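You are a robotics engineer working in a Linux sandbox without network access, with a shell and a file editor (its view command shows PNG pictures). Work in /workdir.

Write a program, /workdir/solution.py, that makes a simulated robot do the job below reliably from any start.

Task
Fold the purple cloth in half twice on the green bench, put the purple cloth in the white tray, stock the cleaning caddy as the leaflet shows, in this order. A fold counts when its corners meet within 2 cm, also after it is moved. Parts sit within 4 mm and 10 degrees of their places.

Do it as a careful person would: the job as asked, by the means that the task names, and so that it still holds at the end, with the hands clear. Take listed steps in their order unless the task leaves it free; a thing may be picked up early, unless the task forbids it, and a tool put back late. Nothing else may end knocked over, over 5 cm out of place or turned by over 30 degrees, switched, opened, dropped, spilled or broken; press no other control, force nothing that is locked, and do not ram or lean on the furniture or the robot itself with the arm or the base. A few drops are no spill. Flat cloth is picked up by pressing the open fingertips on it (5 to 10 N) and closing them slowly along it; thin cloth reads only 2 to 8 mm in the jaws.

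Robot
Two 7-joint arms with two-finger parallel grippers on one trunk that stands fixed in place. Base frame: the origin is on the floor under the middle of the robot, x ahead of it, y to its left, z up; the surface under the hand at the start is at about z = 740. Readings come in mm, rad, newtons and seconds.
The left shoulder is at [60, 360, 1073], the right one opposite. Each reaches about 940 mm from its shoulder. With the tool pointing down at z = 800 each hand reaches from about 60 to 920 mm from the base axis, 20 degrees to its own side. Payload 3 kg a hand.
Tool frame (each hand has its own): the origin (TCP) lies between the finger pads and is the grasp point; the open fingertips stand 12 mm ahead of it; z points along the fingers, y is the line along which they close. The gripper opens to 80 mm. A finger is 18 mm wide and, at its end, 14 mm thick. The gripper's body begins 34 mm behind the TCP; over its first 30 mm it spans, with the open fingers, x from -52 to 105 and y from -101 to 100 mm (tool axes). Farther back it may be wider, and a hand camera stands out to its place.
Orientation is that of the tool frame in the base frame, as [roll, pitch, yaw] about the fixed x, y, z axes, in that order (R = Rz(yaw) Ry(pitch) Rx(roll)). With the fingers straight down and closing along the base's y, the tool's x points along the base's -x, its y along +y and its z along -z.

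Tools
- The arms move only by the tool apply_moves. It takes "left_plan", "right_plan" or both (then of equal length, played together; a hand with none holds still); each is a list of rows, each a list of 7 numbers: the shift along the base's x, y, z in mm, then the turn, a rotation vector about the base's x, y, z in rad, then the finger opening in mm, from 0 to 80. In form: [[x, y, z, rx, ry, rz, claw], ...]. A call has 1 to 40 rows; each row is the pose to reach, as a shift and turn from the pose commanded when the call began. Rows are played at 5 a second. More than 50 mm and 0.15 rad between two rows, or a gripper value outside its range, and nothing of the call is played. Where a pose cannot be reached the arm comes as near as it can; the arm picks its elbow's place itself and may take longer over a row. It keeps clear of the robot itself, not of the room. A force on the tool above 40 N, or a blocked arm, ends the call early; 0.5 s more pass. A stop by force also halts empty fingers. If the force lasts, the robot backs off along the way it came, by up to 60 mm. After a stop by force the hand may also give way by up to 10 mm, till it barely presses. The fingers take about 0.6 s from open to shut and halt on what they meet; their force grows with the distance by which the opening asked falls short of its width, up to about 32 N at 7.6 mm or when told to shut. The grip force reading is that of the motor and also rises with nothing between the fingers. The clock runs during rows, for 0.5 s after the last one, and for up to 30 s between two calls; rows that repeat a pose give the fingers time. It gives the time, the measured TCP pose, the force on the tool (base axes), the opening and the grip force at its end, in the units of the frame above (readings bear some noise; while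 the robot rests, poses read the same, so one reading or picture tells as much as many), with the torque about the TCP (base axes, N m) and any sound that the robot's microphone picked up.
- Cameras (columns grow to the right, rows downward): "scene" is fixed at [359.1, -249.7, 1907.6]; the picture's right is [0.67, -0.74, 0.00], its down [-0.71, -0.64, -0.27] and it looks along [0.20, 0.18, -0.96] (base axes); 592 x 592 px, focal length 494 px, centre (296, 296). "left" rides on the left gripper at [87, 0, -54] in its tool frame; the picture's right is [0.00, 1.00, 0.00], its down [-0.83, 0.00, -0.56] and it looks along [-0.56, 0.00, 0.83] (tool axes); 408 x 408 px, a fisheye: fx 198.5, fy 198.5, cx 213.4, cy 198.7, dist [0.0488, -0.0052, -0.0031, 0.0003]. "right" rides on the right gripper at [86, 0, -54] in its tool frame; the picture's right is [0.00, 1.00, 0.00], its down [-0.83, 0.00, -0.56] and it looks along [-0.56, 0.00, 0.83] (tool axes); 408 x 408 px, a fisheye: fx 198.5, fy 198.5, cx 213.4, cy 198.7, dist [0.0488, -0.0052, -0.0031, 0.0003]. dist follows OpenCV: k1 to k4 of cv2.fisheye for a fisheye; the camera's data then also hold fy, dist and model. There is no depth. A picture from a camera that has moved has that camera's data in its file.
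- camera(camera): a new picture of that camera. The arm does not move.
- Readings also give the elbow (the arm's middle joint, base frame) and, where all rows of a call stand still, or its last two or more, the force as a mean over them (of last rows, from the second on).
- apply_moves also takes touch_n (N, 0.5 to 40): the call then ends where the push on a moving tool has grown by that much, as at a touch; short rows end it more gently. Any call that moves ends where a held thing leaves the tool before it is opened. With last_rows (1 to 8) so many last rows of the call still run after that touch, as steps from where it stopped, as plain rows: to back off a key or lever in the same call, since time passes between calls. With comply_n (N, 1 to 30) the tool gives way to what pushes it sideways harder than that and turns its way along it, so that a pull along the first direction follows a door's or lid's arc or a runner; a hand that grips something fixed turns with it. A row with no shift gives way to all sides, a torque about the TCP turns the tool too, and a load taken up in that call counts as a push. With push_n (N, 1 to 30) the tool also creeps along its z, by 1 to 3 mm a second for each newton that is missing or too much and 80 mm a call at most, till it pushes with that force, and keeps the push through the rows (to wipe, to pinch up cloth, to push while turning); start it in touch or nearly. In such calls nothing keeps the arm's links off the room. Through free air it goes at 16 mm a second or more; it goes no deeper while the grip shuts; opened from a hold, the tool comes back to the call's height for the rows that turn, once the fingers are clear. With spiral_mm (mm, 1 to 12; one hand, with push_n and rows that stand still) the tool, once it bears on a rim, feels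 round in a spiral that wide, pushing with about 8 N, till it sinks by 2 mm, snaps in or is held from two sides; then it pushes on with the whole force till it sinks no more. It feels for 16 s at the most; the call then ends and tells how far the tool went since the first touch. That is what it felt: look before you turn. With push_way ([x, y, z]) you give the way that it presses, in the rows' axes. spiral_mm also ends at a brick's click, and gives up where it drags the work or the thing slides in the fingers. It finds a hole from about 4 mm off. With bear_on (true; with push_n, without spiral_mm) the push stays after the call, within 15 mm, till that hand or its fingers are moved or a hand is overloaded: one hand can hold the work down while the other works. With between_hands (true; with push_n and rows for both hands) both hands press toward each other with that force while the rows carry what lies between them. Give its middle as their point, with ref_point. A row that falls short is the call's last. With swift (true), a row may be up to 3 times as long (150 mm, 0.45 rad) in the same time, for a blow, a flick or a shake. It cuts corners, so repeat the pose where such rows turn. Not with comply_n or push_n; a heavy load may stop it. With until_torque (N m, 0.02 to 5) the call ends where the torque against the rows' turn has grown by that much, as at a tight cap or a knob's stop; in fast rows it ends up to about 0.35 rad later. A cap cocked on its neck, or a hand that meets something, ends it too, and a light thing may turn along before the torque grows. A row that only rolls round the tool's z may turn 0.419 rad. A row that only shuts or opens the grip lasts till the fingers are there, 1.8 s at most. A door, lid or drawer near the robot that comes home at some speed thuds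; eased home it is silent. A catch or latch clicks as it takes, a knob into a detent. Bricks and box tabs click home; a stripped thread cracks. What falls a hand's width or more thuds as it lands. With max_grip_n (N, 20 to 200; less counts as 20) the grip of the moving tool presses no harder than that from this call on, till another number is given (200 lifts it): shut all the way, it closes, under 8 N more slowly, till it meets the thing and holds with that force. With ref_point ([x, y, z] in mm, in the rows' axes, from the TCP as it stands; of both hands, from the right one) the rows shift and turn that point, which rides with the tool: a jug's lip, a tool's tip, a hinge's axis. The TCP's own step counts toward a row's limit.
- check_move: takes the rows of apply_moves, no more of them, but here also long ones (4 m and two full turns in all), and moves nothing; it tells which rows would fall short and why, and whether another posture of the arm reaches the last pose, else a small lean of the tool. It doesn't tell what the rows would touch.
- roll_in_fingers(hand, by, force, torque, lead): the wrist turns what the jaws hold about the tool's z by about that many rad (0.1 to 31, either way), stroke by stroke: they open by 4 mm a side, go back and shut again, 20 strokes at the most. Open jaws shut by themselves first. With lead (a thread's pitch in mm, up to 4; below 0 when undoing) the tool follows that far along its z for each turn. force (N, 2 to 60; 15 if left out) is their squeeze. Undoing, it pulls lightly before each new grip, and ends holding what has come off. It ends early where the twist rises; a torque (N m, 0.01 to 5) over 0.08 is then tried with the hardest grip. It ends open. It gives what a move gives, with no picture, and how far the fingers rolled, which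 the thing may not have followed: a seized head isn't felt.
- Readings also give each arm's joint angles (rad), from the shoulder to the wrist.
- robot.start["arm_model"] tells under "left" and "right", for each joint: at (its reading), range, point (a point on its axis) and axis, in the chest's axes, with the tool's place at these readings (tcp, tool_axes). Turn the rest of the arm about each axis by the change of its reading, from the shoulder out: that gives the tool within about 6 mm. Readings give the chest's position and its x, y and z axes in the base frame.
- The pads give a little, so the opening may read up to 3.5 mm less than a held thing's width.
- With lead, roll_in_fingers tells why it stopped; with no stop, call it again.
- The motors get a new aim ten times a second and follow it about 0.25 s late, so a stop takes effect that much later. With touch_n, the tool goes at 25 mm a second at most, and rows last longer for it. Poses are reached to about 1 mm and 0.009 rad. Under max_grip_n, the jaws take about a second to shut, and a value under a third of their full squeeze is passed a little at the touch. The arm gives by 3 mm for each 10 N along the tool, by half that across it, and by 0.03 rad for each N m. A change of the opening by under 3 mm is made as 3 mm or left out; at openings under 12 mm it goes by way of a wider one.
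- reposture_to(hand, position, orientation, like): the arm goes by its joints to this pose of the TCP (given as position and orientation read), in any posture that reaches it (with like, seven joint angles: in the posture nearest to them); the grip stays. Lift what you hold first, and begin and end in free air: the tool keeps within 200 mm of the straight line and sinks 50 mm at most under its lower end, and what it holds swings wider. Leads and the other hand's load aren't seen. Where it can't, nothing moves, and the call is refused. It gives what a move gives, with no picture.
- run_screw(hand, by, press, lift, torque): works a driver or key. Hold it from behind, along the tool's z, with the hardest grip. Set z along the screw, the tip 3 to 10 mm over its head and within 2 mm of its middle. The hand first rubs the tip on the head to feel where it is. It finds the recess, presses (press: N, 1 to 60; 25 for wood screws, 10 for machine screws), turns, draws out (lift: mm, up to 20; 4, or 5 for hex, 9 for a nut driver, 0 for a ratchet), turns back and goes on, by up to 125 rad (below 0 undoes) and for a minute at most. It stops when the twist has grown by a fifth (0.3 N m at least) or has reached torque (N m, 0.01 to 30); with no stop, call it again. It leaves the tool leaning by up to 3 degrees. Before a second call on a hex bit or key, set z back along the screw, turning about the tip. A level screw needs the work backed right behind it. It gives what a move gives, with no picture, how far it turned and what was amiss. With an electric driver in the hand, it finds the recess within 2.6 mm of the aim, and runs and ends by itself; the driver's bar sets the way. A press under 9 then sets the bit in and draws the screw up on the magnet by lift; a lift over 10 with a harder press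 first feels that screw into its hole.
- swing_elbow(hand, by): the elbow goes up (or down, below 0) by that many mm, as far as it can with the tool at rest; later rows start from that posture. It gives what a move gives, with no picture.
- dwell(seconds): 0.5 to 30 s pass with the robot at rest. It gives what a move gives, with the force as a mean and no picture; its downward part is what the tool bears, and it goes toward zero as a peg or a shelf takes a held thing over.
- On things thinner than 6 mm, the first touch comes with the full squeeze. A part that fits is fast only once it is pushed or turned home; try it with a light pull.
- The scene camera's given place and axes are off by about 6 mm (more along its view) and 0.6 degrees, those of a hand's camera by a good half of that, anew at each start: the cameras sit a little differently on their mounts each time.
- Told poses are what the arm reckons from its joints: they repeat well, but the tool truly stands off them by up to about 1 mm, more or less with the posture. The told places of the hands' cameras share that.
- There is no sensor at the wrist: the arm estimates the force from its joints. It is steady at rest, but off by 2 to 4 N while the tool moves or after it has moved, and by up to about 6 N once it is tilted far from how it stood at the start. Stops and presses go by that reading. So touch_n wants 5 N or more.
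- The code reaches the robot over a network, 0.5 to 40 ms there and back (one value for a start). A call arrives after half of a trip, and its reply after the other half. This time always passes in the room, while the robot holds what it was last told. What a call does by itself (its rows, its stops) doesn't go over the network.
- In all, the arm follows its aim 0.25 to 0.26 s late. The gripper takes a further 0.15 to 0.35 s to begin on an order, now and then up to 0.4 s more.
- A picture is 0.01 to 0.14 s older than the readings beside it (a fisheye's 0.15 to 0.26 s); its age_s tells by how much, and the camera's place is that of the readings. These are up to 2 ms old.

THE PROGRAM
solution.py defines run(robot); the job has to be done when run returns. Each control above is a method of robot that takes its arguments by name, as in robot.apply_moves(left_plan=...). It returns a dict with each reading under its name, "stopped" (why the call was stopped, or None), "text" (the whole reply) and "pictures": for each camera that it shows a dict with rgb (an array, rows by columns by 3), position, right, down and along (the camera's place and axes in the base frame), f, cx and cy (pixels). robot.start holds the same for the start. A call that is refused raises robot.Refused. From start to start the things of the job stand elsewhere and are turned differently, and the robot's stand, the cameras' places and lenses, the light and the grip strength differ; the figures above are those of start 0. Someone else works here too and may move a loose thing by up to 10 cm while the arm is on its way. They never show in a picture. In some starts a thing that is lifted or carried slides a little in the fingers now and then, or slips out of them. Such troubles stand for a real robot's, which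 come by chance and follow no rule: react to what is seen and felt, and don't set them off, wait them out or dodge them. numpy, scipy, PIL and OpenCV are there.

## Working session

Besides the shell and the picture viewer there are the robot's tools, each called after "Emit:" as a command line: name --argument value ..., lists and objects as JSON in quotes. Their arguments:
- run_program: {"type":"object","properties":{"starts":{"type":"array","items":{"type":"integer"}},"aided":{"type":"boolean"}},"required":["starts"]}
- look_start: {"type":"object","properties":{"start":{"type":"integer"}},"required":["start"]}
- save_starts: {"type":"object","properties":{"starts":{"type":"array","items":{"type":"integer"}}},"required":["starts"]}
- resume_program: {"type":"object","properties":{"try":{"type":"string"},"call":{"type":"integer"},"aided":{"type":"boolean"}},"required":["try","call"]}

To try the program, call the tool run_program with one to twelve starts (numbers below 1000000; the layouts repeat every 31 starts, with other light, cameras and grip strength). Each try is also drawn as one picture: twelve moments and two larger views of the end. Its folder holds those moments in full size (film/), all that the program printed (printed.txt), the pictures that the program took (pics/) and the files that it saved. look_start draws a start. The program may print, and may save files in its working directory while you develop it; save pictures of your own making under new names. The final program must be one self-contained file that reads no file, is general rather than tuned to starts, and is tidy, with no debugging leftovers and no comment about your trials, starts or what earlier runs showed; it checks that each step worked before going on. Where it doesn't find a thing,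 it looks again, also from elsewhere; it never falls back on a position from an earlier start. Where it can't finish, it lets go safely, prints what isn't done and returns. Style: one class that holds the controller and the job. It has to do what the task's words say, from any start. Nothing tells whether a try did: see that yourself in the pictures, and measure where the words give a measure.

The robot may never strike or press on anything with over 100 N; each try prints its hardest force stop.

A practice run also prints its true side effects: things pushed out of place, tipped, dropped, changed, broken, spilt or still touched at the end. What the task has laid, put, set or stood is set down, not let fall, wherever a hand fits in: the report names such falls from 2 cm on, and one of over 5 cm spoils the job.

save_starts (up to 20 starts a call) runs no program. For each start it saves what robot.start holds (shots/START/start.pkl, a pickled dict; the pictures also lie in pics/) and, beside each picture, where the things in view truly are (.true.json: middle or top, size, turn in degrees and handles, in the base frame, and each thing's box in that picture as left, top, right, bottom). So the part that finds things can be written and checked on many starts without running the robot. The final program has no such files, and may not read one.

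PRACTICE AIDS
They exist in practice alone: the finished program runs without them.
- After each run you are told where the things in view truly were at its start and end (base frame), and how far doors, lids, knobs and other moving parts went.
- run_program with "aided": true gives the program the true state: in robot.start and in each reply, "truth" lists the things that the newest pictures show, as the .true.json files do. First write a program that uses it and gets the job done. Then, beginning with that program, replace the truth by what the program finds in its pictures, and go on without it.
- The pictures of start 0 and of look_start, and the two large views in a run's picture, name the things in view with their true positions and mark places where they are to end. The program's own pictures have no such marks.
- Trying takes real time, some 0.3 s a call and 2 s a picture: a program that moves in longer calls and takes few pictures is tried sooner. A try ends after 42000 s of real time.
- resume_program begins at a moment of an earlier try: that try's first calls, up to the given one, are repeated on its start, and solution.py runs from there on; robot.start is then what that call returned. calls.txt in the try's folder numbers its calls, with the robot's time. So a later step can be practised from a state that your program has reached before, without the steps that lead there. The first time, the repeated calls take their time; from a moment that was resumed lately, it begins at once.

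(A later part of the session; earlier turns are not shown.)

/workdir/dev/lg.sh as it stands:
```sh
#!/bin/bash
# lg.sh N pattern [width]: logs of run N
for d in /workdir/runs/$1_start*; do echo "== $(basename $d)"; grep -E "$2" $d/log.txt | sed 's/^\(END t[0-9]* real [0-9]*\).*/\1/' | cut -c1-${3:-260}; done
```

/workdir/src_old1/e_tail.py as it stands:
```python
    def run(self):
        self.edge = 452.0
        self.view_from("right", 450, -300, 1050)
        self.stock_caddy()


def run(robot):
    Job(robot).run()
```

```bash
cd /workdir && ls runs | tail -3; dev/lg.sh 038 'survey|held_foot|transfer|Looking|left the|SLID|MOVED|Error|END|TOUCH' 250 | grep -v plan_tr
```

```text
038_start2
038_start3
038_start5
== 038_start2
#11 t11 survey  caddy [546.9 286.1  -0.2] back 913.4014277467601 clutter 2160 stocked 0
   #22 t34 ['stopped in row 11 (left hand): the held thing left the tool'] ('l', [547.2, 372.7, 872.1], [0.1, -3.5, -0.4], 0.0)
   MOVED #22 transfer:mister yellow lens brush [678. 347. 792.] -> [741. 304. 758.] 79
   MOVED #23 transfer:mister yellow lens brush [741. 304. 758.] -> [757. 323. 749.] 89
Looking again, as a move ended early: stopped in row 11 (left hand): the held thing left the tool; the commanded pose is now the measured one.
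#34 t47 survey  caddy [546.9 286.1  -0.2] back 913.4014277467601 clutter 2094 stocked 0 | mister [10. 90.  0.] err [ 0.6 -1.6 -0.6] true ([652, 368, 757], -80.0, 90) | brush [317.  89.   0.] err [-0.1 -1.3  0.1] true ([757, 323, 749], 2.0, 89)
   #54 t83 ['stopped in row 10 (left hand): TOUCH'] ('l', [622.4, 55.0, 756.9], [-1.3, 0.3, -0.2], 32.4)
#55 t84 transfer mister None | true ([633, 76, 758], 150.0, 89)
#65 t98 survey  caddy [546.9 286.1  -0.2] back 913.4014277467601 clutter 2121 stocked 0 | mister [239.9  90.    0. ] err [-0.9 -3.  -1.6] true ([633, 76, 758], 150.0, 89) | brush [316.8  89.    0. ] err [ 0.1 -1.1  0.1] true ([757, 323, 749], 2.0, 89
   #86 t135 ['stopped in row 9 (left hand): TOUCH'] ('l', [522.1, 55.8, 819.7], [0.7, -4.6, 1.5], 32.2)
#87 t136 transfer mister None | true ([522, 58, 796], -179.0, 1)
#97 t150 survey  caddy [546.9 286.1  -0.2] back 913.4014277467601 clutter 2121 stocked 0 | brush [316.9  89.    0. ] err [ 0.1 -1.2  0.1] true ([757, 323, 749], 2.0, 89)
#109 t174 held_foot mister [ 0.  -0.6 39.8] | true ([547, 373, 844], -180.0, 1)
   #110 t178 ['stopped in row 17 (left hand): TOUCH'] ('l', [547.2, 372.5, 823.6], [-0.9, 0.0, 0.7], 32.2)
#111 t180 transfer mister None | true ([547, 373, 802], -180.0, 0)
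#121 t190 survey  caddy [546.9 286.1  -0.2] back 913.4014277467601 clutter 2133 stocked 1 | brush [316.9  89.    0. ] err [ 0.  -1.2  0.1] true ([757, 323, 749], 2.0, 89)
#143 t222 held_foot cap [ 1.9  0.6 39.3] | true ([550, 374, 888], 111.0, 0)
   #145 t227 ['stopped in row 17 (left hand): TOUCH'] ('l', [544.9, 371.8, 854.4], [-1.8, -1.2, 1.7], 25.4)
#147 t231 transfer cap None | true ([548, 373, 849], 111.0, 0)
#157 t242 survey  caddy [546.9 286.1  -0.2] back 913.4014277467601 clutter 1908 stocked 1 | WRONG cap [0. 0. 0.] err [108.7 145.3 -96. ] true ([548, 373, 849], 111.0, 0) | brush [317.  89.   0.] err [ 0.1 -0.9  0.1] true ([757, 323, 749], 2.0, 89)
Looking again, as no way to grip the cap.
#178 t296 survey  caddy [546.9 286.1  -0.2] back 913.4014277467601 clutter 2094 stocked 0 | MISSING mister ([548, 373, 802], -180.0, 0) | MISSING cap ([548, 373, 849], 111.0, 0) | brush [316.7  89.    0. ] err [ 0.1 -1.3  0.1] true ([757, 323, 749], 
#193 t329 held_foot blower [ 0.1  0.5 39.6] | true ([548, 320, 847], 139.0, 0)
   #196 t336 ['stopped in row 17 (left hand): TOUCH'] ('l', [547.7, 318.2, 845.6], [-1.5, -2.3, 1.1], 6.6)
#197 t337 transfer blower None | true ([548, 321, 807], 137.0, 0)
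#207 t350 survey  caddy [546.9 286.1  -0.2] back 913.4014277467601 clutter 1965 stocked 2 | WRONG cap [0. 0. 0.] err [108.1 144.9 -96. ] true ([548, 373, 849], 111.0, 0) | brush [316.8  89.    0. ] err [-0.  -0.9  0.1] true ([757, 323, 749], 2.0, 89)
Looking again, as no way to grip the cap.
#228 t399 survey  caddy [546.9 286.1  -0.2] back 913.4014277467601 clutter 2130 stocked 1 | MISSING mister ([548, 373, 802], -180.0, 0) | MISSING cap ([548, 373, 849], 111.0, 0) | brush [316.8  89.    0. ] err [-0.  -1.1  0.1] true ([757, 323, 749], 
   #249 t437 ['stopped in row 10 (left hand): TOUCH'] ('l', [622.5, 56.0, 754.8], [-0.2, 0.0, 1.4], 13.6)
#250 t439 transfer brush None | true ([633, 74, 749], -116.0, 89)
#260 t452 survey  caddy [546.9 286.1  -0.2] back 913.4014277467601 clutter 1938 stocked 2 | WRONG cap [0. 0. 0.] err [110.5 145.1 -96. ] true ([548, 373, 849], 111.0, 0) | brush [239.8  89.    0. ] err [-0.9 -1.4  0.1] true ([633, 74, 749], -116.0, 8
Looking again, as no way to grip the cap.
#281 t503 survey  caddy [546.9 286.1  -0.2] back 913.4014277467601 clutter 2106 stocked 1 | MISSING mister ([548, 373, 802], -180.0, 0) | MISSING cap ([548, 373, 849], 111.0, 0) | brush [240.1  89.    0. ] err [-0.8 -1.3  0.1] true ([633, 74, 749], -
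   #300 t541 ['stopped in row 10 (left hand): TOUCH'] ('l', [592.1, 56.0, 812.9], [0.3, -2.7, -1.6], 14.2)
#301 t542 transfer brush None | true ([589, 49, 794], -118.0, 1)
#317 t586 survey  caddy [546.9 286.1  -0.2] back 913.4014277467601 clutter 2106 stocked 1 | MISSING mister ([548, 373, 802], -180.0, 0) | MISSING cap ([548, 373, 849], 111.0, 0)
#332 t614 held_foot brush [ 1.8  1.5 39.7] | true ([548, 276, 842], -119.0, 2)
   #335 t621 ['stopped in row 17 (left hand): TOUCH'] ('l', [545.5, 272.0, 819.1], [-1.2, -3.0, 2.2], 14.2)
#336 t622 transfer brush None | true ([547, 275, 801], -120.0, 1)
#352 t660 survey  caddy [546.9 286.1  -0.2] back 913.4014277467601 clutter 2103 stocked 1 | MISSING mister ([548, 373, 802], -180.0, 0) | MISSING cap ([548, 373, 849], 111.0, 0) | MISSING blower ([548, 321, 807], 137.0, 0)
#365 t687 held_foot swab tube [ 0.3  0.  40.3] | true ([548, 235, 829], 133.0, 0)
   #367 t693 ['stopped in row 17 (left hand): TOUCH'] ('l', [546.6, 233.7, 814.1], [0.1, -1.0, 2.3], 23.6)
#368 t694 transfer swab tube None | true ([547, 235, 789], 132.0, 0)
#384 t730 survey  caddy [546.9 286.1  -0.2] back 913.4014277467601 clutter 2085 stocked 0 | MISSING mister ([548, 373, 802], -180.0, 0) | MISSING cap ([548, 373, 849], 111.0, 0) | MISSING blower ([548, 321, 807], 137.0, 0) | MISSING brush ([547, 276,
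#396 t756 held_foot squeegee [-0.2 -2.3 39.8] | true ([547, 191, 819], -89.0, 1)
   #398 t762 ['stopped in row 17 (left hand): TOUCH'] ('l', [547.0, 193.5, 796.1], [-0.1, -0.1, 3.1], 51.4)
#399 t763 transfer squeegee None | true ([547, 193, 779], -90.0, 0)
    self.survey()
  File "solution.py", line 510, in survey
    raise RuntimeError("the caddy can't be found")
RuntimeError: the caddy can't be found
END t794 real 941
== 038_start3
#11 t12 survey  caddy [547.  335.   -0.1] back 914.4070287463657 clutter 2043 stocked 0
   #21 t33 ['heard: thud', 'stopped in row 5 (left hand): the held thing left the tool'] ('l', [765.0, 326.9, 912.2], [-0.9, -1.9, -0.1], 23.0)
   SLID #21 mister [-0.7  0.2 22.3] [  6.3 -71.7 154.7] 90
Looking again, as a move ended early: stopped in row 5 (left hand): the held thing left the tool; the commanded pose is now the measured one.
#32 t46 survey  caddy [547.  335.   -0.1] back 914.4070287463657 clutter 2067 stocked 0 | mister [188.7  90.    0. ] err [ 1.8 -1.  -0.6] true ([695, 315, 757], 99.0, 90)
Looking again, as no way to grip the mister.
#47 t68 survey  caddy [547.  335.   -0.1] back 914.4070287463657 clutter 2064 stocked 0 | mister [188.8  90.    0. ] err [ 2.1 -0.7 -0.6] true ([695, 315, 757], 99.0, 90)
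Looking again, as no way to grip the mister.
#62 t91 survey  caddy [547.  335.   -0.1] back 914.4070287463657 clutter 2058 stocked 0 | mister [188.7  90.    0. ] err [ 1.2 -0.6 -0.6] true ([695, 315, 757], 99.0, 90)
Looking again, as no way to grip the mister.
#77 t113 survey  caddy [547.  335.   -0.1] back 914.4070287463657 clutter 2067 stocked 0 | mister [189.  90.   0.] err [ 2.5 -0.3 -0.6] true ([695, 315, 757], 99.0, 90)
Looking again, as no way to grip the mister.
#92 t135 survey  caddy [547.  335.   -0.1] back 914.4070287463657 clutter 2046 stocked 0 | mister [188.6  90.    0. ] err [ 1.4 -0.3 -0.6] true ([695, 315, 757], 99.0, 90)
Looking again, as no way to grip the mister.
#107 t158 survey  caddy [547.  335.   -0.1] back 914.4070287463657 clutter 2049 stocked 0 | mister [188.8  90.    0. ] err [ 1.4 -0.3 -0.6] true ([695, 315, 757], 99.0, 90)
Looking again, as no way to grip the mister.
#122 t180 survey  caddy [547.  335.   -0.1] back 914.4070287463657 clutter 2037 stocked 0 | mister [188.9  90.    0. ] err [ 1.5 -0.7 -0.6] true ([695, 315, 757], 99.0, 90)
Looking again, as no way to grip the mister.
#137 t203 survey  caddy [547.  335.   -0.1] back 914.4070287463657 clutter 2049 stocked 0 | mister [188.7  90.    0. ] err [ 1.6 -0.7 -0.6] true ([695, 315, 757], 99.0, 90)
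Looking again, as no way to grip the mister.
#152 t225 survey  caddy [547.  335.   -0.1] back 914.4070287463657 clutter 2031 stocked 0 | mister [188.7  90.    0. ] err [ 1.4 -0.5 -0.6] true ([695, 315, 757], 99.0, 90)
#168 t251 held_foot blower [ 0.   0.2 39.8] | true ([545, 368, 847], 119.0, 0)
#172 t258 transfer blower None | true ([547, 371, 807], 120.0, 0)
#182 t269 survey  caddy [547.  335.   -0.1] back 914.4070287463657 clutter 2019 stocked 1 | mister [188.9  90.    0. ] err [ 1.7 -0.5 -0.6] true ([695, 315, 757], 99.0, 90)
#197 t294 held_foot brush [ 1.2 -0.3 39.7] | true ([547, 322, 840], -77.0, 1)
   #200 t299 ['stopped in row 9 (left hand): TOUCH'] ('l', [546.5, 323.4, 845.5], [-0.2, 0.0, 0.0], 14.4)
   #204 t303 ['stopped in row 5 (left hand): TOUCH'] ('l', [546.2, 320.8, 845.4], [-0.6, 1.0, 0.4], 14.4)
   #208 t309 ['stopped in row 14 (left hand): TOUCH'] ('l', [546.3, 324.8, 819.7], [-1.4, -1.3, 1.0], 14.4)
#209 t310 transfer brush None | true ([546, 326, 801], -76.0, 1)
#219 t323 survey  caddy [547.  335.   -0.1] back 914.4070287463657 clutter 2040 stocked 2 | mister [188.8  90.    0. ] err [ 1.6 -0.8 -0.6] true ([695, 315, 757], 99.0, 90)
#232 t345 held_foot swab tube [-0.4  0.4 40.3] | true ([547, 283, 830], 5.0, 1)
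   #235 t349 ['stopped in row 8 (left hand): TOUCH'] ('l', [547.3, 282.7, 839.8], [-1.5, 0.3, 3.9], 23.4)
   #239 t353 ['stopped in row 4 (left hand): TOUCH'] ('l', [546.6, 280.0, 839.4], [-0.5, -1.5, -1.6], 23.4)
   #242 t356 ['stopped in row 5 (left hand): TOUCH'] ('l', [548.4, 284.4, 838.6], [-1.7, 0.8, 1.3], 23.4)
   #245 t359 ['stopped in row 4 (left hand): TOUCH'] ('l', [550.0, 281.3, 839.6], [-1.6, -2.3, 0.6], 23.4)
   #249 t365 ['stopped in row 14 (left hand): TOUCH'] ('l', [545.3, 283.2, 813.8], [-2.3, 0.5, 1.4], 23.0)
#250 t367 transfer swab tube None | true ([547, 285, 789], 7.0, 1)
#266 t406 survey  caddy [547.  335.   -0.1] back 914.4070287463657 clutter 2067 stocked 2 | mister [188.7  90.    0. ] err [ 1.3 -0.4 -0.6] true ([695, 315, 757], 99.0, 90) | MISSING swab tube ([546, 285, 789], 7.0, 0)
#281 t432 held_foot squeegee [-0.1  0.8 40.2] | true ([546, 241, 819], -92.0, 0)
   #283 t435 ['stopped in row 10 (left hand): TOUCH'] ('l', [547.1, 240.6, 815.3], [0.9, 3.9, 1.6], 51.9)
   #287 t440 ['stopped in row 5 (left hand): TOUCH'] ('l', [547.0, 242.4, 814.4], [0.2, 0.6, 1.2], 51.9)
   #291 t443 ['stopped in row 3 (left hand): TOUCH'] ('l', [547.3, 237.4, 817.9], [-1.9, 0.3, -0.2], 51.5)
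   #295 t448 ['stopped in row 6 (left hand): TOUCH'] ('l', [545.1, 240.8, 814.7], [0.5, 2.7, 2.0], 51.5)
   #299 t452 ['stopped in row 4 (left hand): TOUCH'] ('l', [548.6, 240.4, 816.2], [-1.3, 0.1, 1.0], 51.5)
   #302 t455 ['stopped in row 4 (left hand): TOUCH'] ('l', [547.0, 245.6, 817.6], [-0.8, -0.4, 1.6], 51.5)
   #306 t459 ['stopped in row 5 (left hand): TOUCH'] ('l', [547.4, 234.8, 817.9], [-1.5, 0.1, 1.8], 51.5)
   #310 t463 ['stopped in row 5 (left hand): TOUCH'] ('l', [547.6, 247.8, 817.8], [-2.8, 0.8, 2.5], 51.5)
   #313 t466 ['stopped in row 5 (left hand): TOUCH'] ('l', [547.1, 232.3, 817.8], [0.9, 2.5, 0.4], 51.5)
   #318 t474 ['stopped in row 10 (left hand): TOUCH'] ('l', [657.2, 239.0, 786.0], [0.0, -1.2, 0.7], 51.9)
Looking again, as the squeegee doesn't go in.
#335 t513 survey  caddy [547.  335.   -0.1] back 914.4070287463657 clutter 2001 stocked 2 | mister [188.8  90.    0. ] err [ 1.3 -0.8 -0.6] true ([695, 315, 757], 99.0, 90) | MISSING swab tube ([547, 285, 789], 7.0, 0)
#351 t541 held_foot squeegee [ 0.4  0.7 40.5] | true ([547, 242, 820], -99.0, 0)
   #354 t545 ['stopped in row 9 (left hand): TOUCH'] ('l', [546.0, 239.7, 817.5], [1.6, -0.8, 1.3], 52.6)
   #358 t549 ['stopped in row 5 (left hand): TOUCH'] ('l', [546.4, 243.0, 817.6], [-1.2, -0.4, 0.6], 52.6)
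   #362 t553 ['stopped in row 5 (left hand): TOUCH'] ('l', [547.1, 237.4, 817.5], [-0.2, 1.2, 1.2], 52.6)
   #365 t556 ['stopped in row 5 (left hand): TOUCH'] ('l', [544.4, 239.8, 817.5], [-0.3, 0.0, 0.3], 52.6)
   #368 t560 ['stopped in row 5 (left hand): TOUCH'] ('l', [548.9, 239.7, 817.7], [-0.5, 2.6, 0.0], 52.6)
   #371 t563 ['stopped in row 5 (left hand): TOUCH'] ('l', [546.9, 245.5, 817.7], [-1.5, -0.9, 0.3], 52.6)
   #375 t567 ['stopped in row 5 (left hand): TOUCH'] ('l', [546.4, 234.9, 817.6], [-3.3, 0.1, 1.4], 52.6)
   #379 t571 ['stopped in row 5 (left hand): TOUCH'] ('l', [546.6, 247.8, 817.6], [-1.3, 0.2, 0.0], 52.6)
   #383 t576 ['stopped in row 5 (left hand): TOUCH'] ('l', [547.0, 232.1, 817.6], [-0.5, -0.3, 0.8], 52.6)
   #388 t584 ['stopped in row 10 (left hand): TOUCH'] ('l', [658.8, 239.6, 785.6], [0.1, -1.0, -0.1], 52.6)
Looking again, as the squeegee doesn't go in.
#405 t624 survey  caddy [547.  335.   -0.1] back 914.4070287463657 clutter 2025 stocked 1 | mister [188.7  90.    0. ] err [ 1.4 -0.6 -0.6] true ([695, 315, 757], 99.0, 90) | MISSING brush ([546, 325, 800], -76.0, 0) | MISSING swab tube ([547, 285, 7
#419 t650 held_foot squeegee [-0.3 -3.  39.7] | true ([546, 239, 819], -90.0, 0)
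   #422 t656 ['stopped in row 17 (left hand): TOUCH'] ('l', [547.9, 244.1, 795.8], [-1.8, 0.7, 1.4], 51.5)
#423 t657 transfer squeegee None | true ([546, 243, 779], -90.0, 0)
#439 t691 survey  caddy [547.  335.   -0.1] back 914.4070287463657 clutter 2076 stocked 3 | mister [188.8  90.    0. ] err [ 1.4 -1.3 -0.6] true ([695, 315, 757], 99.0, 90) | MISSING swab tube ([547, 285, 789], 8.0, 0)
END t691 real 780
== 038_start5
#11 t14 survey  caddy [547.3 336.6  -0.3] back 931.9583784885791 clutter 2079 stocked 0
#26 t40 held_foot mister [ 0.  -0.1 40.4] | true ([548, 423, 843], 116.0, 0)
   #27 t44 ['stopped in row 17 (left hand): TOUCH'] ('l', [547.7, 423.3, 824.7], [-1.7, 1.6, 0.3], 32.2)
#28 t46 transfer mister None | true ([547, 423, 802], 117.0, 0)
#38 t57 survey  caddy [547.3 336.6  -0.3] back 931.9583784885791 clutter 2097 stocked 1
#60 t90 held_foot cap [ 0.1 -1.7 39.8] | true ([547, 422, 890], 126.0, 1)
#65 t100 transfer cap None | true ([549, 424, 849], 126.0, 0)
#81 t143 survey  caddy [547.3 336.6  -0.3] back 931.9583784885791 clutter 2118 stocked 0 | MISSING mister ([549, 424, 802], 117.0, 0) | MISSING cap ([549, 424, 849], 126.0, 0)
#96 t175 held_foot blower [ 0.5 -0.4 40. ] | true ([547, 370, 847], -160.0, 0)
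#100 t183 transfer blower None | true ([547, 371, 807], -160.0, 0)
#116 t223 survey  caddy [547.3 336.6  -0.3] back 931.9583784885791 clutter 2082 stocked 1 | MISSING mister ([549, 424, 802], 117.0, 0) | MISSING cap ([549, 424, 849], 126.0, 0)
#130 t252 held_foot brush [-0.3  0.  39.4] | true ([547, 325, 840], -95.0, 0)
#132 t257 transfer brush None | true ([548, 325, 801], -94.0, 1)
#142 t270 survey  caddy [547.3 336.6  -0.3] back 931.9583784885791 clutter 1875 stocked 3 | WRONG cap [0. 0. 0.] err [110.4 143.3 -96. ] true ([549, 424, 849], 126.0, 0)
Looking again, as no way to grip the cap.
#157 t290 survey  caddy [547.3 336.6  -0.3] back 931.9583784885791 clutter 1905 stocked 3 | WRONG cap [0. 0. 0.] err [110.5 143.3 -96. ] true ([549, 424, 849], 126.0, 0)
Looking again, as no way to grip the cap.
#172 t310 survey  caddy [547.3 336.6  -0.3] back 931.9583784885791 clutter 1923 stocked 3 | WRONG cap [0. 0. 0.] err [110.7 144.3 -96. ] true ([549, 424, 849], 126.0, 0)
Looking again, as no way to grip the cap.
#193 t354 survey  caddy [547.3 336.6  -0.3] back 931.9583784885791 clutter 2085 stocked 2 | MISSING mister ([549, 424, 802], 117.0, 0) | MISSING cap ([549, 424, 849], 126.0, 0)
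#208 t382 held_foot swab tube [-0.3  0.7 39.1] | true ([546, 285, 828], -1.0, 0)
   #210 t388 ['stopped in row 17 (left hand): TOUCH'] ('l', [547.1, 284.4, 814.1], [-0.4, -0.3, 0.1], 23.8)
#211 t389 transfer swab tube None | true ([548, 284, 789], 0.0, 0)
#227 t425 survey  caddy [547.3 336.6  -0.3] back 931.9583784885791 clutter 2106 stocked 2 | MISSING mister ([549, 423, 802], 117.0, 0) | MISSING cap ([549, 423, 849], 126.0, 0) | MISSING swab tube ([548, 284, 789], 0.0, 0)
Looking again, as no way to grip the squeegee.
#242 t466 survey  caddy [547.3 336.6  -0.3] back 931.9583784885791 clutter 2106 stocked 2 | MISSING mister ([549, 423, 802], 117.0, 0) | MISSING cap ([549, 423, 849], 126.0, 0) | MISSING swab tube ([548, 284, 789], 0.0, 0)
Looking again, as no way to grip the squeegee.
#257 t509 survey  caddy [547.3 336.6  -0.3] back 931.9583784885791 clutter 2106 stocked 2 | MISSING mister ([549, 423, 802], 117.0, 0) | MISSING cap ([549, 423, 849], 126.0, 0) | MISSING swab tube ([548, 284, 789], 0.0, 0)
Looking again, as no way to grip the squeegee.
#272 t552 survey  caddy [547.3 336.6  -0.3] back 931.9583784885791 clutter 2079 stocked 2 | MISSING mister ([549, 423, 802], 117.0, 0) | MISSING cap ([549, 423, 849], 126.0, 0) | MISSING swab tube ([548, 284, 789], 0.0, 0)
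Looking again, as no way to grip the squeegee.
#287 t595 survey  caddy [547.3 336.6  -0.3] back 931.9583784885791 clutter 2088 stocked 2 | MISSING mister ([549, 423, 802], 117.0, 0) | MISSING cap ([549, 423, 849], 126.0, 0) | MISSING swab tube ([548, 284, 789], 0.0, 0)
Looking again, as no way to grip the squeegee.
#302 t638 survey  caddy [547.3 336.6  -0.3] back 931.9583784885791 clutter 2106 stocked 2 | MISSING mister ([549, 423, 802], 117.0, 0) | MISSING cap ([549, 423, 849], 126.0, 0) | MISSING swab tube ([548, 284, 789], 0.0, 0)
Looking again, as no way to grip the squeegee.
#317 t681 survey  caddy [547.3 336.6  -0.3] back 931.9583784885791 clutter 2100 stocked 2 | MISSING mister ([549, 423, 802], 117.0, 0) | MISSING cap ([549, 423, 849], 126.0, 0) | MISSING swab tube ([548, 284, 789], 0.0, 0)
Looking again, as no way to grip the squeegee.
#332 t723 survey  caddy [547.3 336.6  -0.3] back 931.9583784885791 clutter 2070 stocked 2 | MISSING mister ([549, 423, 802], 117.0, 0) | MISSING cap ([549, 423, 849], 126.0, 0) | MISSING swab tube ([548, 284, 789], 0.0, 0)
Looking again, as no way to grip the squeegee.
#347 t765 survey  caddy [547.3 336.6  -0.3] back 931.9583784885791 clutter 2103 stocked 2 | MISSING mister ([549, 423, 802], 117.0, 0) | MISSING cap ([549, 423, 849], 126.0, 0) | MISSING swab tube ([548, 284, 789], 0.0, 0)
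Looking again, as no way to grip the squeegee.
#362 t809 survey  caddy [547.3 336.6  -0.3] back 931.9583784885791 clutter 2088 stocked 2 | MISSING mister ([549, 423, 802], 117.0, 0) | MISSING cap ([549, 423, 849], 126.0, 0) | MISSING swab tube ([548, 284, 789], 0.0, 0)
END t809 real 1008
```

```bash
cd /workdir; ls; ls src dev runs | head -150; wc src/*
```

```text
dev
pics
runs
shots
solution.py
src
src_old1
start0
view
dev:
base0.py
build.sh
cam.py
e1.py
e10.py
e11.py
e12.py
e13.py
e14.py
e15.py
e16.py
e17.py
e18.py
e19.py
e2.py
e20.py
e21.py
e22.py
e23.py
e24.py
e25.py
e26.py
e27.py
e3.py
e4.py
e5.py
e6.py
e7.py
e8.py
e9.py
hook.py
job.py
kin.py
lg.sh
mk.sh
mont.py
show.py
t1.py
t10.py
t11.py
t12.py
t13.py
t2.py
t3.py
t4.py
t5.py
t6.py
t7.py
t8.py
t9.py
tab.py
truth.py
vis.py
x1.py
x2.py

runs:
002_start1
004_start0
005_start0
006_start0
007_start0
008_start0
009_start0
010_start0
011_start0
012_start0
013_start0
014_start0
015_start0
016_start0
017_start0
018_start0
019_start0
020_start0
021_start0
022_start0
023_start0
024_start0
025_start0
026_start0
027_start0
028_start0
029_start0
030_start0
031_start0
032_start0
033_start0
034_start0
034_start1
034_start2
034_start4
035_start0
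036_start0
036_start1
036_start2
036_start3
036_start4
036_start5
037_start3
038_start2
038_start3
038_start5

src:
a_head.py
b_core.py
d_caddy.py
e_tail.py
  256  1651 12536 src/a_head.py
  137   767  6914 src/b_core.py
  359  2377 19640 src/d_caddy.py
    8    13   167 src/e_tail.py
  760  4808 39257 total
```

```bash
cd /workdir; cat src/a_head.py
```

```text
"""Fold the purple cloth twice, lay it in the white tray, then stock the cleaning caddy.

Lengths are in mm and angles in degrees. A hand's "key" is (x, y, z, heading, pitch, lean):
the place of its fingertips, the direction of the line along which they close, how far the
fingers point along that line, and how far they point toward their camera's side.
A thing's "pose" is (x, y, z, heading, tilt, spin): its own z axis is tilted toward the
heading, and the thing is spun about that axis.
"""

from itertools import product

import cv2
import numpy as np
from scipy.ndimage import map_coordinates
from scipy.spatial import cKDTree
from scipy.spatial.transform import Rotation

BENCH = 740.0
HANDS = ("left", "right")
SIDE = {"left": 1, "right": -1}
UP = np.array([0.0, 0.0, 1.0])
RISE = np.array([0.0, 0.0, 1.0, 0.0, 0.0, 0.0])
FINGERTIP = 12.0
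SHOULDER = {hand: np.array([60.0, 360.0 * SIDE[hand], 1073.0]) for hand in HANDS}
BENCH_GREEN = np.array([72.0, 108.0, 80.0], np.float32)

# Joint angles near which an arm works with its fingers down.
UPRIGHT = {"left": (0.0, 0.1, 0.0, 2.0, 0.0, 1.0, 0.0), "right": (0.0, 0.1, 0.0, 2.0, 0.0, 1.0, 0.0)}

# Hue, half its range and least saturation, in a picture balanced on the bench's green.
HUES = {"green": (133, 27, 0.17), "teal": (180, 16, 0.3), "blue": (220, 17, 0.42),
        "red": (2, 12, 0.5), "orange": (26, 10, 0.55), "yellow": (46, 11, 0.52)}


def lathe(*profile, y=0.0):
    """Points round a convex turned body, from its (height, radius) pairs."""
    heights, radii = np.array(profile, float).T
    levels = np.union1d(heights, np.arange(heights[0], heights[-1], 5))
    turn = np.linspace(0, 2 * np.pi, 32, endpoint=False)
    return np.array([[r * np.cos(a), y + r * np.sin(a), z]
                     for z, r in zip(levels, np.interp(levels, heights, radii)) for a in turn])


def block(xs, ys, zs, pitch=6):
    """Points all through a box."""
    spans = [np.linspace(a, b, int(np.ceil(abs(b - a) / pitch)) + 1) for a, b in (xs, ys, zs)]
    return np.stack(np.meshgrid(*spans), -1).reshape(-1, 3)


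def bands(radius, *heights):
    """Points on the side of a turned body that faces along x."""
    return np.array([[radius * np.cos(a), radius * np.sin(a), z] for z in heights for a in (-0.8, 0, 0.8)])


def part(shape, spots, grip, width, socket, rests, turned=True):
    """A part of the caddy, with its origin moved from its foot up to where it is gripped.

    shape: its convex pieces. spots: points that show its colours, the most telling first.
    socket: its place along the caddy and its foot's height there. rests: its tilts and
    spins on a level top.
    """
    shape = [piece - UP * grip for piece in shape]
    return dict(shape=shape, points=np.vstack(shape), grip=grip, width=width, socket=socket, turned=turned,
                spots=[(colour, points - UP * grip) for colour, points in spots], rests=[(0, 0), *rests])


CADDY_FLOOR, CADDY_RIM = 8.0, 34.0
CADDY_SHAPE = [block((-34, 34), (-114, 114), (0, 6)), lathe((6, 22), (34, 22.5), y=86.3),
               lathe((6, 18), (34, 18), y=33.2), lathe((6, 13), (34, 13), y=-12.5),
               lathe((6, 16), (34, 16), y=-52.3), block((-31, 31), (-105, -83.8), (6, 32))]
CADDY = dict(
    shape=CADDY_SHAPE, points=np.vstack(CADDY_SHAPE), turned=False,
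    spots=[("dark", block((-28, -28), (-105, 105), (6, 6), 20)), ("dark", block((28, 28), (-105, 105), (6, 6), 20)),
           ("green", np.vstack([block((-44, -44), (-105, 105), (0, 0), 30),
                                block((-25, 25), (-135, 135), (0, 0), 300)]))])

# The parts in the order of the leaflet.
PARTS = {
    "mister": part(
        [lathe((0, 16.4), (73, 16.4), (78, 15.2), (82, 12.5)), lathe((82, 12.3), (88, 12.3)),
         lathe((88, 10), (96, 10)), lathe((96, 6), (109, 6))],
        [("teal", bands(16, 8, 20)), ("white", bands(16, 40, 56)), ("teal", bands(15, 71, 76))],
        grip=77, width=33, socket=(86.3, CADDY_FLOOR), rests=[(90, 0)]),
    "cap": part(
        [lathe((0, 13), (26, 13))],
        [("white", np.vstack([bands(8, 9, 17), lathe((21, 6))[::8]])), ("coloured", bands(22, 0)),
         *[("coloured", block((0, 0), (y, y), (8, 18), 10)) for y in (-21, 21)]],
        grip=17, width=26, socket=(86.3, CADDY_FLOOR + 88), rests=[(90, 0), (180, 0)]),
    "blower": part(
        [lathe((0, 12.9), (26, 12.9)), lathe((82, 4.6), (117, 2.2)),
         lathe((24, 12), (35, 19.6), (44, 22.4), (52, 22.9), (62, 21), (72, 16.2), (81, 9.3))],
        [("red", np.vstack([bands(20, 42, 52, 62), bands(-9, 72), block((0, 0), (-19, 19), (48, 58), 40)])),
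         ("red", bands(9, 5, 14))],
        grip=97, width=8, socket=(33.2, CADDY_FLOOR), rests=[(79, 0), (108, 0)]),
    "brush": part(
        [lathe((0, 7.7), (62, 7.7)), lathe((62, 6.6), (76, 6.6)),
         lathe((76, 7.2), (93, 9.8), (100, 8.7), (104, 5))],
        [("yellow", bands(6.5, 6, 20, 36, 52)), ("dark", bands(6, 86, 97))],
        grip=72, width=15, socket=(-12.5, CADDY_FLOOR), rests=[(89, 0)]),
    "swab tube": part(
        [lathe((0, 10.7), (70, 10.7)), lathe((70, 11.4), (81, 11.4), (82, 10.4))],
        [("blue", bands(10, 5, 14, 23, 64)), ("white", bands(10, 38, 52, 76))],
        grip=66, width=23, socket=(-52.3, CADDY_FLOOR), rests=[(90, 0)]),
    "squeegee": part(
        [block((-6, 6), (-26, 26), (0, 52)), block((-2, 2), (-24, 24), (52, 62))],
        [("orange", block((-4, 4), (-22, 22), (4, 40), 15))],
        grip=46, width=52, socket=(-94.4, CADDY_FLOOR), rests=[(90, 0), (90, 90)], turned=False),
}

# The gripper in its tool frame: body, camera, stalk, plug, wrist and forearm; then a finger.
GRIPPER = np.vstack([block((-22, 22), (-101, 101), (-35, -43), 8), block((-22, 22), (-101, 101), (-55, -105), 15),
                     block((76, 113), (-17, 17), (-47, -85), 9), block((25, 80), (-6, 6), (-68, -100), 9),
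                     block((-53, -27), (-19, 19), (-44, -86), 9), block((-46, 46), (-46, 46), (-105, -190), 19),
                     block((-90, 90), (-90, 90), (-200, -300), 30)])
FINGER = np.vstack([block((-10, 10), (0, 14), (12, -8), 5), block((-11, 11), (8, 27), (-14, -35), 7)])


def axes(heading):
    """The level unit vectors along a heading and to its left."""
    c, s = np.cos(np.radians(heading)), np.sin(np.radians(heading))
    return np.array([c, s, 0.0]), np.array([-s, c, 0.0])


def heading_of(vector):
    return np.degrees(np.arctan2(vector[1], vector[0]))


def tool_pose(hand, key):
    """The TCP and the tool's axes for a key."""
    side = SIDE[hand]
    turn = Rotation.from_euler("ZYX", [key[3], -key[4], side * key[5]], degrees=True).as_matrix()
    frame = turn @ np.array([[0, side, 0], [side, 0, 0], [0, 0, -1.0]])
    return np.array(key[:3], float) - FINGERTIP * frame[:, 2], frame


def frames(poses):
    return Rotation.from_euler("ZYZ", np.asarray(poses, float)[..., 3:], degrees=True).as_matrix()


def placed(points, poses):
    """The points of a thing at a pose, or at each of many."""
    return points @ frames(poses).swapaxes(-1, -2) + np.asarray(poses, float)[..., None, :3]


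def resting(thing, x, y, heading, tilt=0, spin=0):
    """The pose of a thing that rests on the bench."""
    pose = np.array([x, y, 0, heading, tilt, spin], float)
    return pose + RISE * (BENCH - placed(thing["points"], pose)[:, 2].min())


def project(view, points):
    """Where points show in a hand camera's fisheye picture."""
    rays = np.asarray(points, float) - view["position"]
    x, y, z = rays @ view["right"], rays @ view["down"], rays @ view["along"]
    radius = np.hypot(x, y) + 1e-9
    angle = np.minimum(np.arctan2(radius, z), 1.6)
    scale = angle * np.polyval([*view["dist"][::-1], 1], angle * angle) / radius
    return np.stack([view["cx"] + view["f"] * scale * x, view["cy"] + view["fy"] * scale * y], -1)


def sample(image, pixels):
    """An image's values at any pixels, 0 outside it."""
    if image.ndim == 3:
        return np.stack([sample(image[..., k], pixels) for k in range(3)], -1)
    return map_coordinates(image, pixels.reshape(-1, 2).T[::-1], order=1).reshape(pixels.shape[:-1])


def colour_maps(rgb):
    """The picture balanced on the bench's green, and how well each pixel fits each colour."""
    def ramp(value, middle, width):
        return np.clip((value - middle) / width + 0.5, 0, 1)

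    image = cv2.GaussianBlur(rgb.astype(np.float32), (0, 0), 0.6)
    hue, saturation, value = cv2.split(cv2.cvtColor(image, cv2.COLOR_RGB2HSV))
    bench = (hue > 100) & (hue < 175) & (saturation > 0.22) & (value > 25)
    if bench.sum() > 500:
        image = image * BENCH_GREEN / np.median(image[bench], axis=0)
    hue, saturation, value = cv2.split(cv2.cvtColor(image, cv2.COLOR_RGB2HSV))
    maps = {name: ramp(half, np.abs((hue - middle + 180) % 360 - 180), 6) * ramp(saturation, least, 0.1)
            * ramp(value, 18, 10) for name, (middle, half, least) in HUES.items()}
    red, green, blue = cv2.split(image)
    maps["purple"] = ramp(np.minimum(blue - green, 2 * (red - green)) / (red + green + blue + 30), 0.045, 0.05)
    maps["white"] = ramp(0.19, saturation, 0.08) * ramp(value, 70, 20)
    maps["coloured"] = 1 - maps["white"]
    maps["dark"] = ramp(0.2, saturation * value / (value + 15), 0.08) * ramp(90, value, 20) * ramp(value, 6, 4)
    return dict(maps, image=image)


def plan_view(views, colour, xs, ys, z=BENCH):
    """How much of a colour each view shows on a level grid: rows by x, columns by y."""
    grid = np.stack(np.meshgrid(xs, ys, [z], indexing="ij"), -1)[:, :, 0]
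    return np.array([sample(view[colour], project(view, grid)) for view in views])


def search(score, centre, spans, count=300, rounds=8):
    """The best-scoring values, and their score, in a box round a centre that narrows in each round."""
    centre, spans = np.array(centre, float), np.array(spans, float)
    scatter = np.random.default_rng(0).uniform(-1, 1, (rounds, count, len(spans)))
    scatter[:, 0] = 0
    for offsets in scatter:
        trials = centre + offsets * spans
        values = score(trials)
        centre, spans = trials[np.argmax(values)], spans * 0.58
    return centre, values.max()


def outline_of(view, points):
    return cv2.convexHull(project(view, points).astype(np.float32), returnPoints=False)[:, 0]


def silhouette(view, shape, pose):
    """Points of a shape on its outline in a picture, and the outline's outward normals."""
    rings = []
    for piece in shape:
        hull = piece[outline_of(view, placed(piece, pose))]
        points = np.array([a + (b - a) * (k + 0.5) / n for a, b in zip(hull, np.roll(hull, -1, 0))
                           for n in [max(1, int(np.linalg.norm(b - a) / 3))] for k in range(n)])
        rings.append((points, project(view, placed(points, pose)).astype(np.float32)))
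    kept = []
    for points, pixels in rings:
        tangents = np.roll(pixels, -1, 0) - np.roll(pixels, 1, 0)
        normals = tangents[:, ::-1] * [1, -1] / (np.linalg.norm(tangents, axis=1)[:, None] + 1e-9)
        kept += [(point, normal) for point, normal, pixel in zip(points, normals, pixels + normals)
                 if all(cv2.pointPolygonTest(other, tuple(pixel), False) < 0
                        for _, other in rings if other is not pixels)]
    return [np.array(column) for column in zip(*kept)]


def colour_fit(views, thing, poses):
    """For each pose, how well the views show the thing's colours there, from 0 to 1."""
    poses, total = np.array(poses, float, ndmin=2), 0
    for view in views:
        if thing["turned"]:
            poses[:, 5] = 0
            poses[:, 5] = heading_of(np.einsum("nij,ni->jn", frames(poses), view["position"] - poses[:, :3]))
        total = total + np.prod([sample(view[colour], project(view, placed(spots, poses))).mean(1)
                                 for colour, spots in thing["spots"]], axis=0)
    return total / len(views)


def edge_fit(views, thing, pose, spans):
    """The pose near a guess at which the thing's outline lies best on the views' edges, and how well."""
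    outlines = [silhouette(view, thing["shape"], pose) for view in views]

    def score(poses):
        total = 0
        for view, (points, normals) in zip(views, outlines):
            pixels = project(view, placed(points, poses))
            step = sample(view["image"], pixels + normals) - sample(view["image"], pixels - normals)
            contrast = np.linalg.norm(step, axis=-1)
            total = total + (contrast / (contrast + 30)).mean(1)
        return total / len(views)

    return search(score, pose, spans)
```

```bash
cd /workdir; cat src/b_core.py; cat src/e_tail.py
```

```text
class Job:
    """The controller of both arms, and the job that they do."""

    def __init__(self, robot):
        self.robot = robot
        self.reading = robot.start
        self.key = {hand: np.array([*self.fingertips(hand), 90.0 * SIDE[hand], 0, 0]) for hand in HANDS}
        self.gap = {hand: 80.0 for hand in HANDS}
        self.mount = {}
        self.edge = self.back = self.caddy = self.clutter = None
        self.parts, self.stocked, self.clicked = {}, set(), False

    # Motion

    def measured(self, hand):
        turn = Rotation.from_euler("xyz", self.reading[f"{hand}_orientation"]).as_matrix()
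        return np.array(self.reading[f"{hand}_position"], float), turn

    def fingertips(self, hand):
        position, frame = self.measured(hand)
        return position + FINGERTIP * frame[:, 2]

    def jaws(self, hand):
        return self.reading[f"{hand}_finger_gap"]

    def row(self, hand, key):
        (position, frame), (now, facing) = tool_pose(hand, key), self.measured(hand)
        turn = Rotation.from_matrix(frame @ facing.T).as_rotvec()
        return [float(value) for value in (*(position - now), *turn, self.gap[hand])]

    @staticmethod
    def steps(paths, stride, turn):
        """Keys in even steps along paths of equal length, indexed by step and path."""
        keys = np.array(paths, float).swapaxes(0, 1)
        steps = []
        for a, b in zip(keys, keys[1:]):
            count = max(np.linalg.norm((b - a)[:, :3], axis=1).max() / stride,
                        np.abs(b - a)[:, 3:].sum(1).max() / turn)
            steps += list(np.linspace(a, b, int(np.ceil(count - 0.01)) + 1)[1:])
        return np.array(steps or keys[-1:])

    def move(self, paths, stride=35.0, turn=6.5, hold=0, may_stop=False, **options):
        """Play the hands' paths of keys together. Tells whether they ran to their end."""
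        steps = self.steps([[self.key[hand], *path] for hand, path in paths.items()], stride, turn)
        steps = np.concatenate([steps] + [steps[-1:]] * hold)
        for first in range(0, len(steps), 40):
            batch = dict(zip(paths, steps[first:first + 40].swapaxes(0, 1)))
            plans = {f"{hand}_plan": [self.row(hand, key) for key in keys] for hand, keys in batch.items()}
            self.reading = self.robot.apply_moves(**plans, **options)
            text = self.reading["text"]
            trouble = self.reading["stopped"] or ("out of reach" in text and "a pose was out of reach")
            for hand, keys in batch.items():
                misses = [np.linalg.norm(np.multiply(self.row(hand, key)[:6], [1, 1, 1, 100, 100, 100]))
                          for key in keys]
                self.key[hand] = np.array([*self.fingertips(hand), *keys[np.argmin(misses) if trouble else -1, 3:]])
            if trouble and not may_stop:
                raise RuntimeError(f"a move ended early: {trouble}")
            if trouble:
                return False
        return True

    def shift(self, hands, shift, **options):
        return self.move({hand: [self.key[hand] + [*shift, 0, 0, 0]] for hand in hands}, **options)

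    def rise(self, hands, height, **options):
        """Bring the fingertips straight up, unless they are that high above the bench already."""
        if min(self.key[hand][2] for hand in hands) < BENCH + height - 2:
            self.move({hand: [self.key[hand] + RISE * max(0, BENCH + height - self.key[hand][2])]
                       for hand in hands}, **{"stride": 20, **options})

    def settle(self, hand, key):
        """Go to a key and take out what the arm misses it by."""
        for _ in range(2):
            if np.abs(key - self.key[hand]).max() > 0.4:
                self.move({hand: [key]}, stride=15, hold=1)

    def set_jaws(self, hands, gap, **options):
        for hand in hands:
            self.gap[hand] = float(np.clip(gap, 0, 80))
        self.shift(hands, (0, 0, 0), hold=2, may_stop=True, **options)

    def in_reach(self, hand, path):
        rows = [self.row(hand, key) for key in self.steps([[self.key[hand], *path]], 150, 45)[:, 0]]
        try:
            return "every row is in reach" in self.robot.check_move(**{f"{hand}_plan": rows})["text"]
        except self.robot.Refused:
            return False

    def reposture(self, hand, key, like):
        position, frame = tool_pose(hand, key)
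        orientation = Rotation.from_matrix(frame).as_euler("xyz")
        self.reading = self.robot.reposture_to(hand=hand, position=position.tolist(),
                                               orientation=orientation.tolist(), like=list(like))
        self.key[hand] = np.array([*self.fingertips(hand), *key[3:]])
        if self.reading["stopped"]:
            raise RuntimeError(f"a change of posture ended early: {self.reading['stopped']}")

    # Cameras

    def look(self, hand):
        """A new picture from a hand's camera, with its place corrected and its colour maps."""
        picture = self.robot.camera(camera=hand)["pictures"][hand]
        view = {name: np.array(picture[name], float)
                for name in ("position", "right", "down", "along", "f", "fy", "cx", "cy", "dist")}
        view.update(colour_maps(picture["rgb"]))
        if hand not in self.mount:
            self.mount[hand] = self.mount_error(hand, view)
        view["position"] += self.measured(hand)[1] @ self.mount[hand]
        return view

    def mount_error(self, hand, view):
        """How far a camera sits off its told place, from the edges of the open finger pads."""
        lines = [((49.2, -3), (49.2, 8), (1, 0)), ((40.5, 9.9), (47.5, 9.9), (0, 1)),
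                 ((47, -7), (41, -12.5), (0.68, -0.73))]
        points = np.array([[9, side * y, z] for side in (1, -1) for a, b, _ in lines
                           for y, z in np.linspace(a, b, 7)])
        normals = np.array([[0, side * y, z] for side in (1, -1) for *_, (y, z) in lines for _ in range(7)])
        frame = self.measured(hand)[1]
        tcp = view["position"] - frame @ [86.5, 0, -53.7]

        def score(errors, grey, width):
            outer, inner = [sample(grey, project(view, tcp + (points + s * normals - errors[:, None]) @ frame.T))
                            for s in (width, -width)]
            return (outer - inner).mean(1)

        grey = view["image"].mean(2)
        rough, _ = search(lambda errors: score(errors, np.log(grey + 15), 2.0), (0, 0, 0), (13, 9, 13), 7000, 1)
        return search(lambda errors: score(errors, grey, 0.7), rough, (2.5, 2.5, 2.5))[0]

    def view_from(self, hand, x, y, z):
        """Look ahead and down from above the things on the bench."""
        reach = np.array([x, y]) - SHOULDER[hand][:2]
        x, y = SHOULDER[hand][:2] + reach * min(1, 760 / np.linalg.norm(reach))
        self.rise([hand], 150)
        self.move({hand: [(x, y, z, 90 * SIDE[hand], 0, 0)]}, stride=45, turn=8, hold=1)
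        return self.look(hand)

    def run(self):
        self.edge = 452.0
        self.view_from("right", 450, -400, 1050)
        print(self.stock_caddy())


def run(robot):
    Job(robot).run()
```

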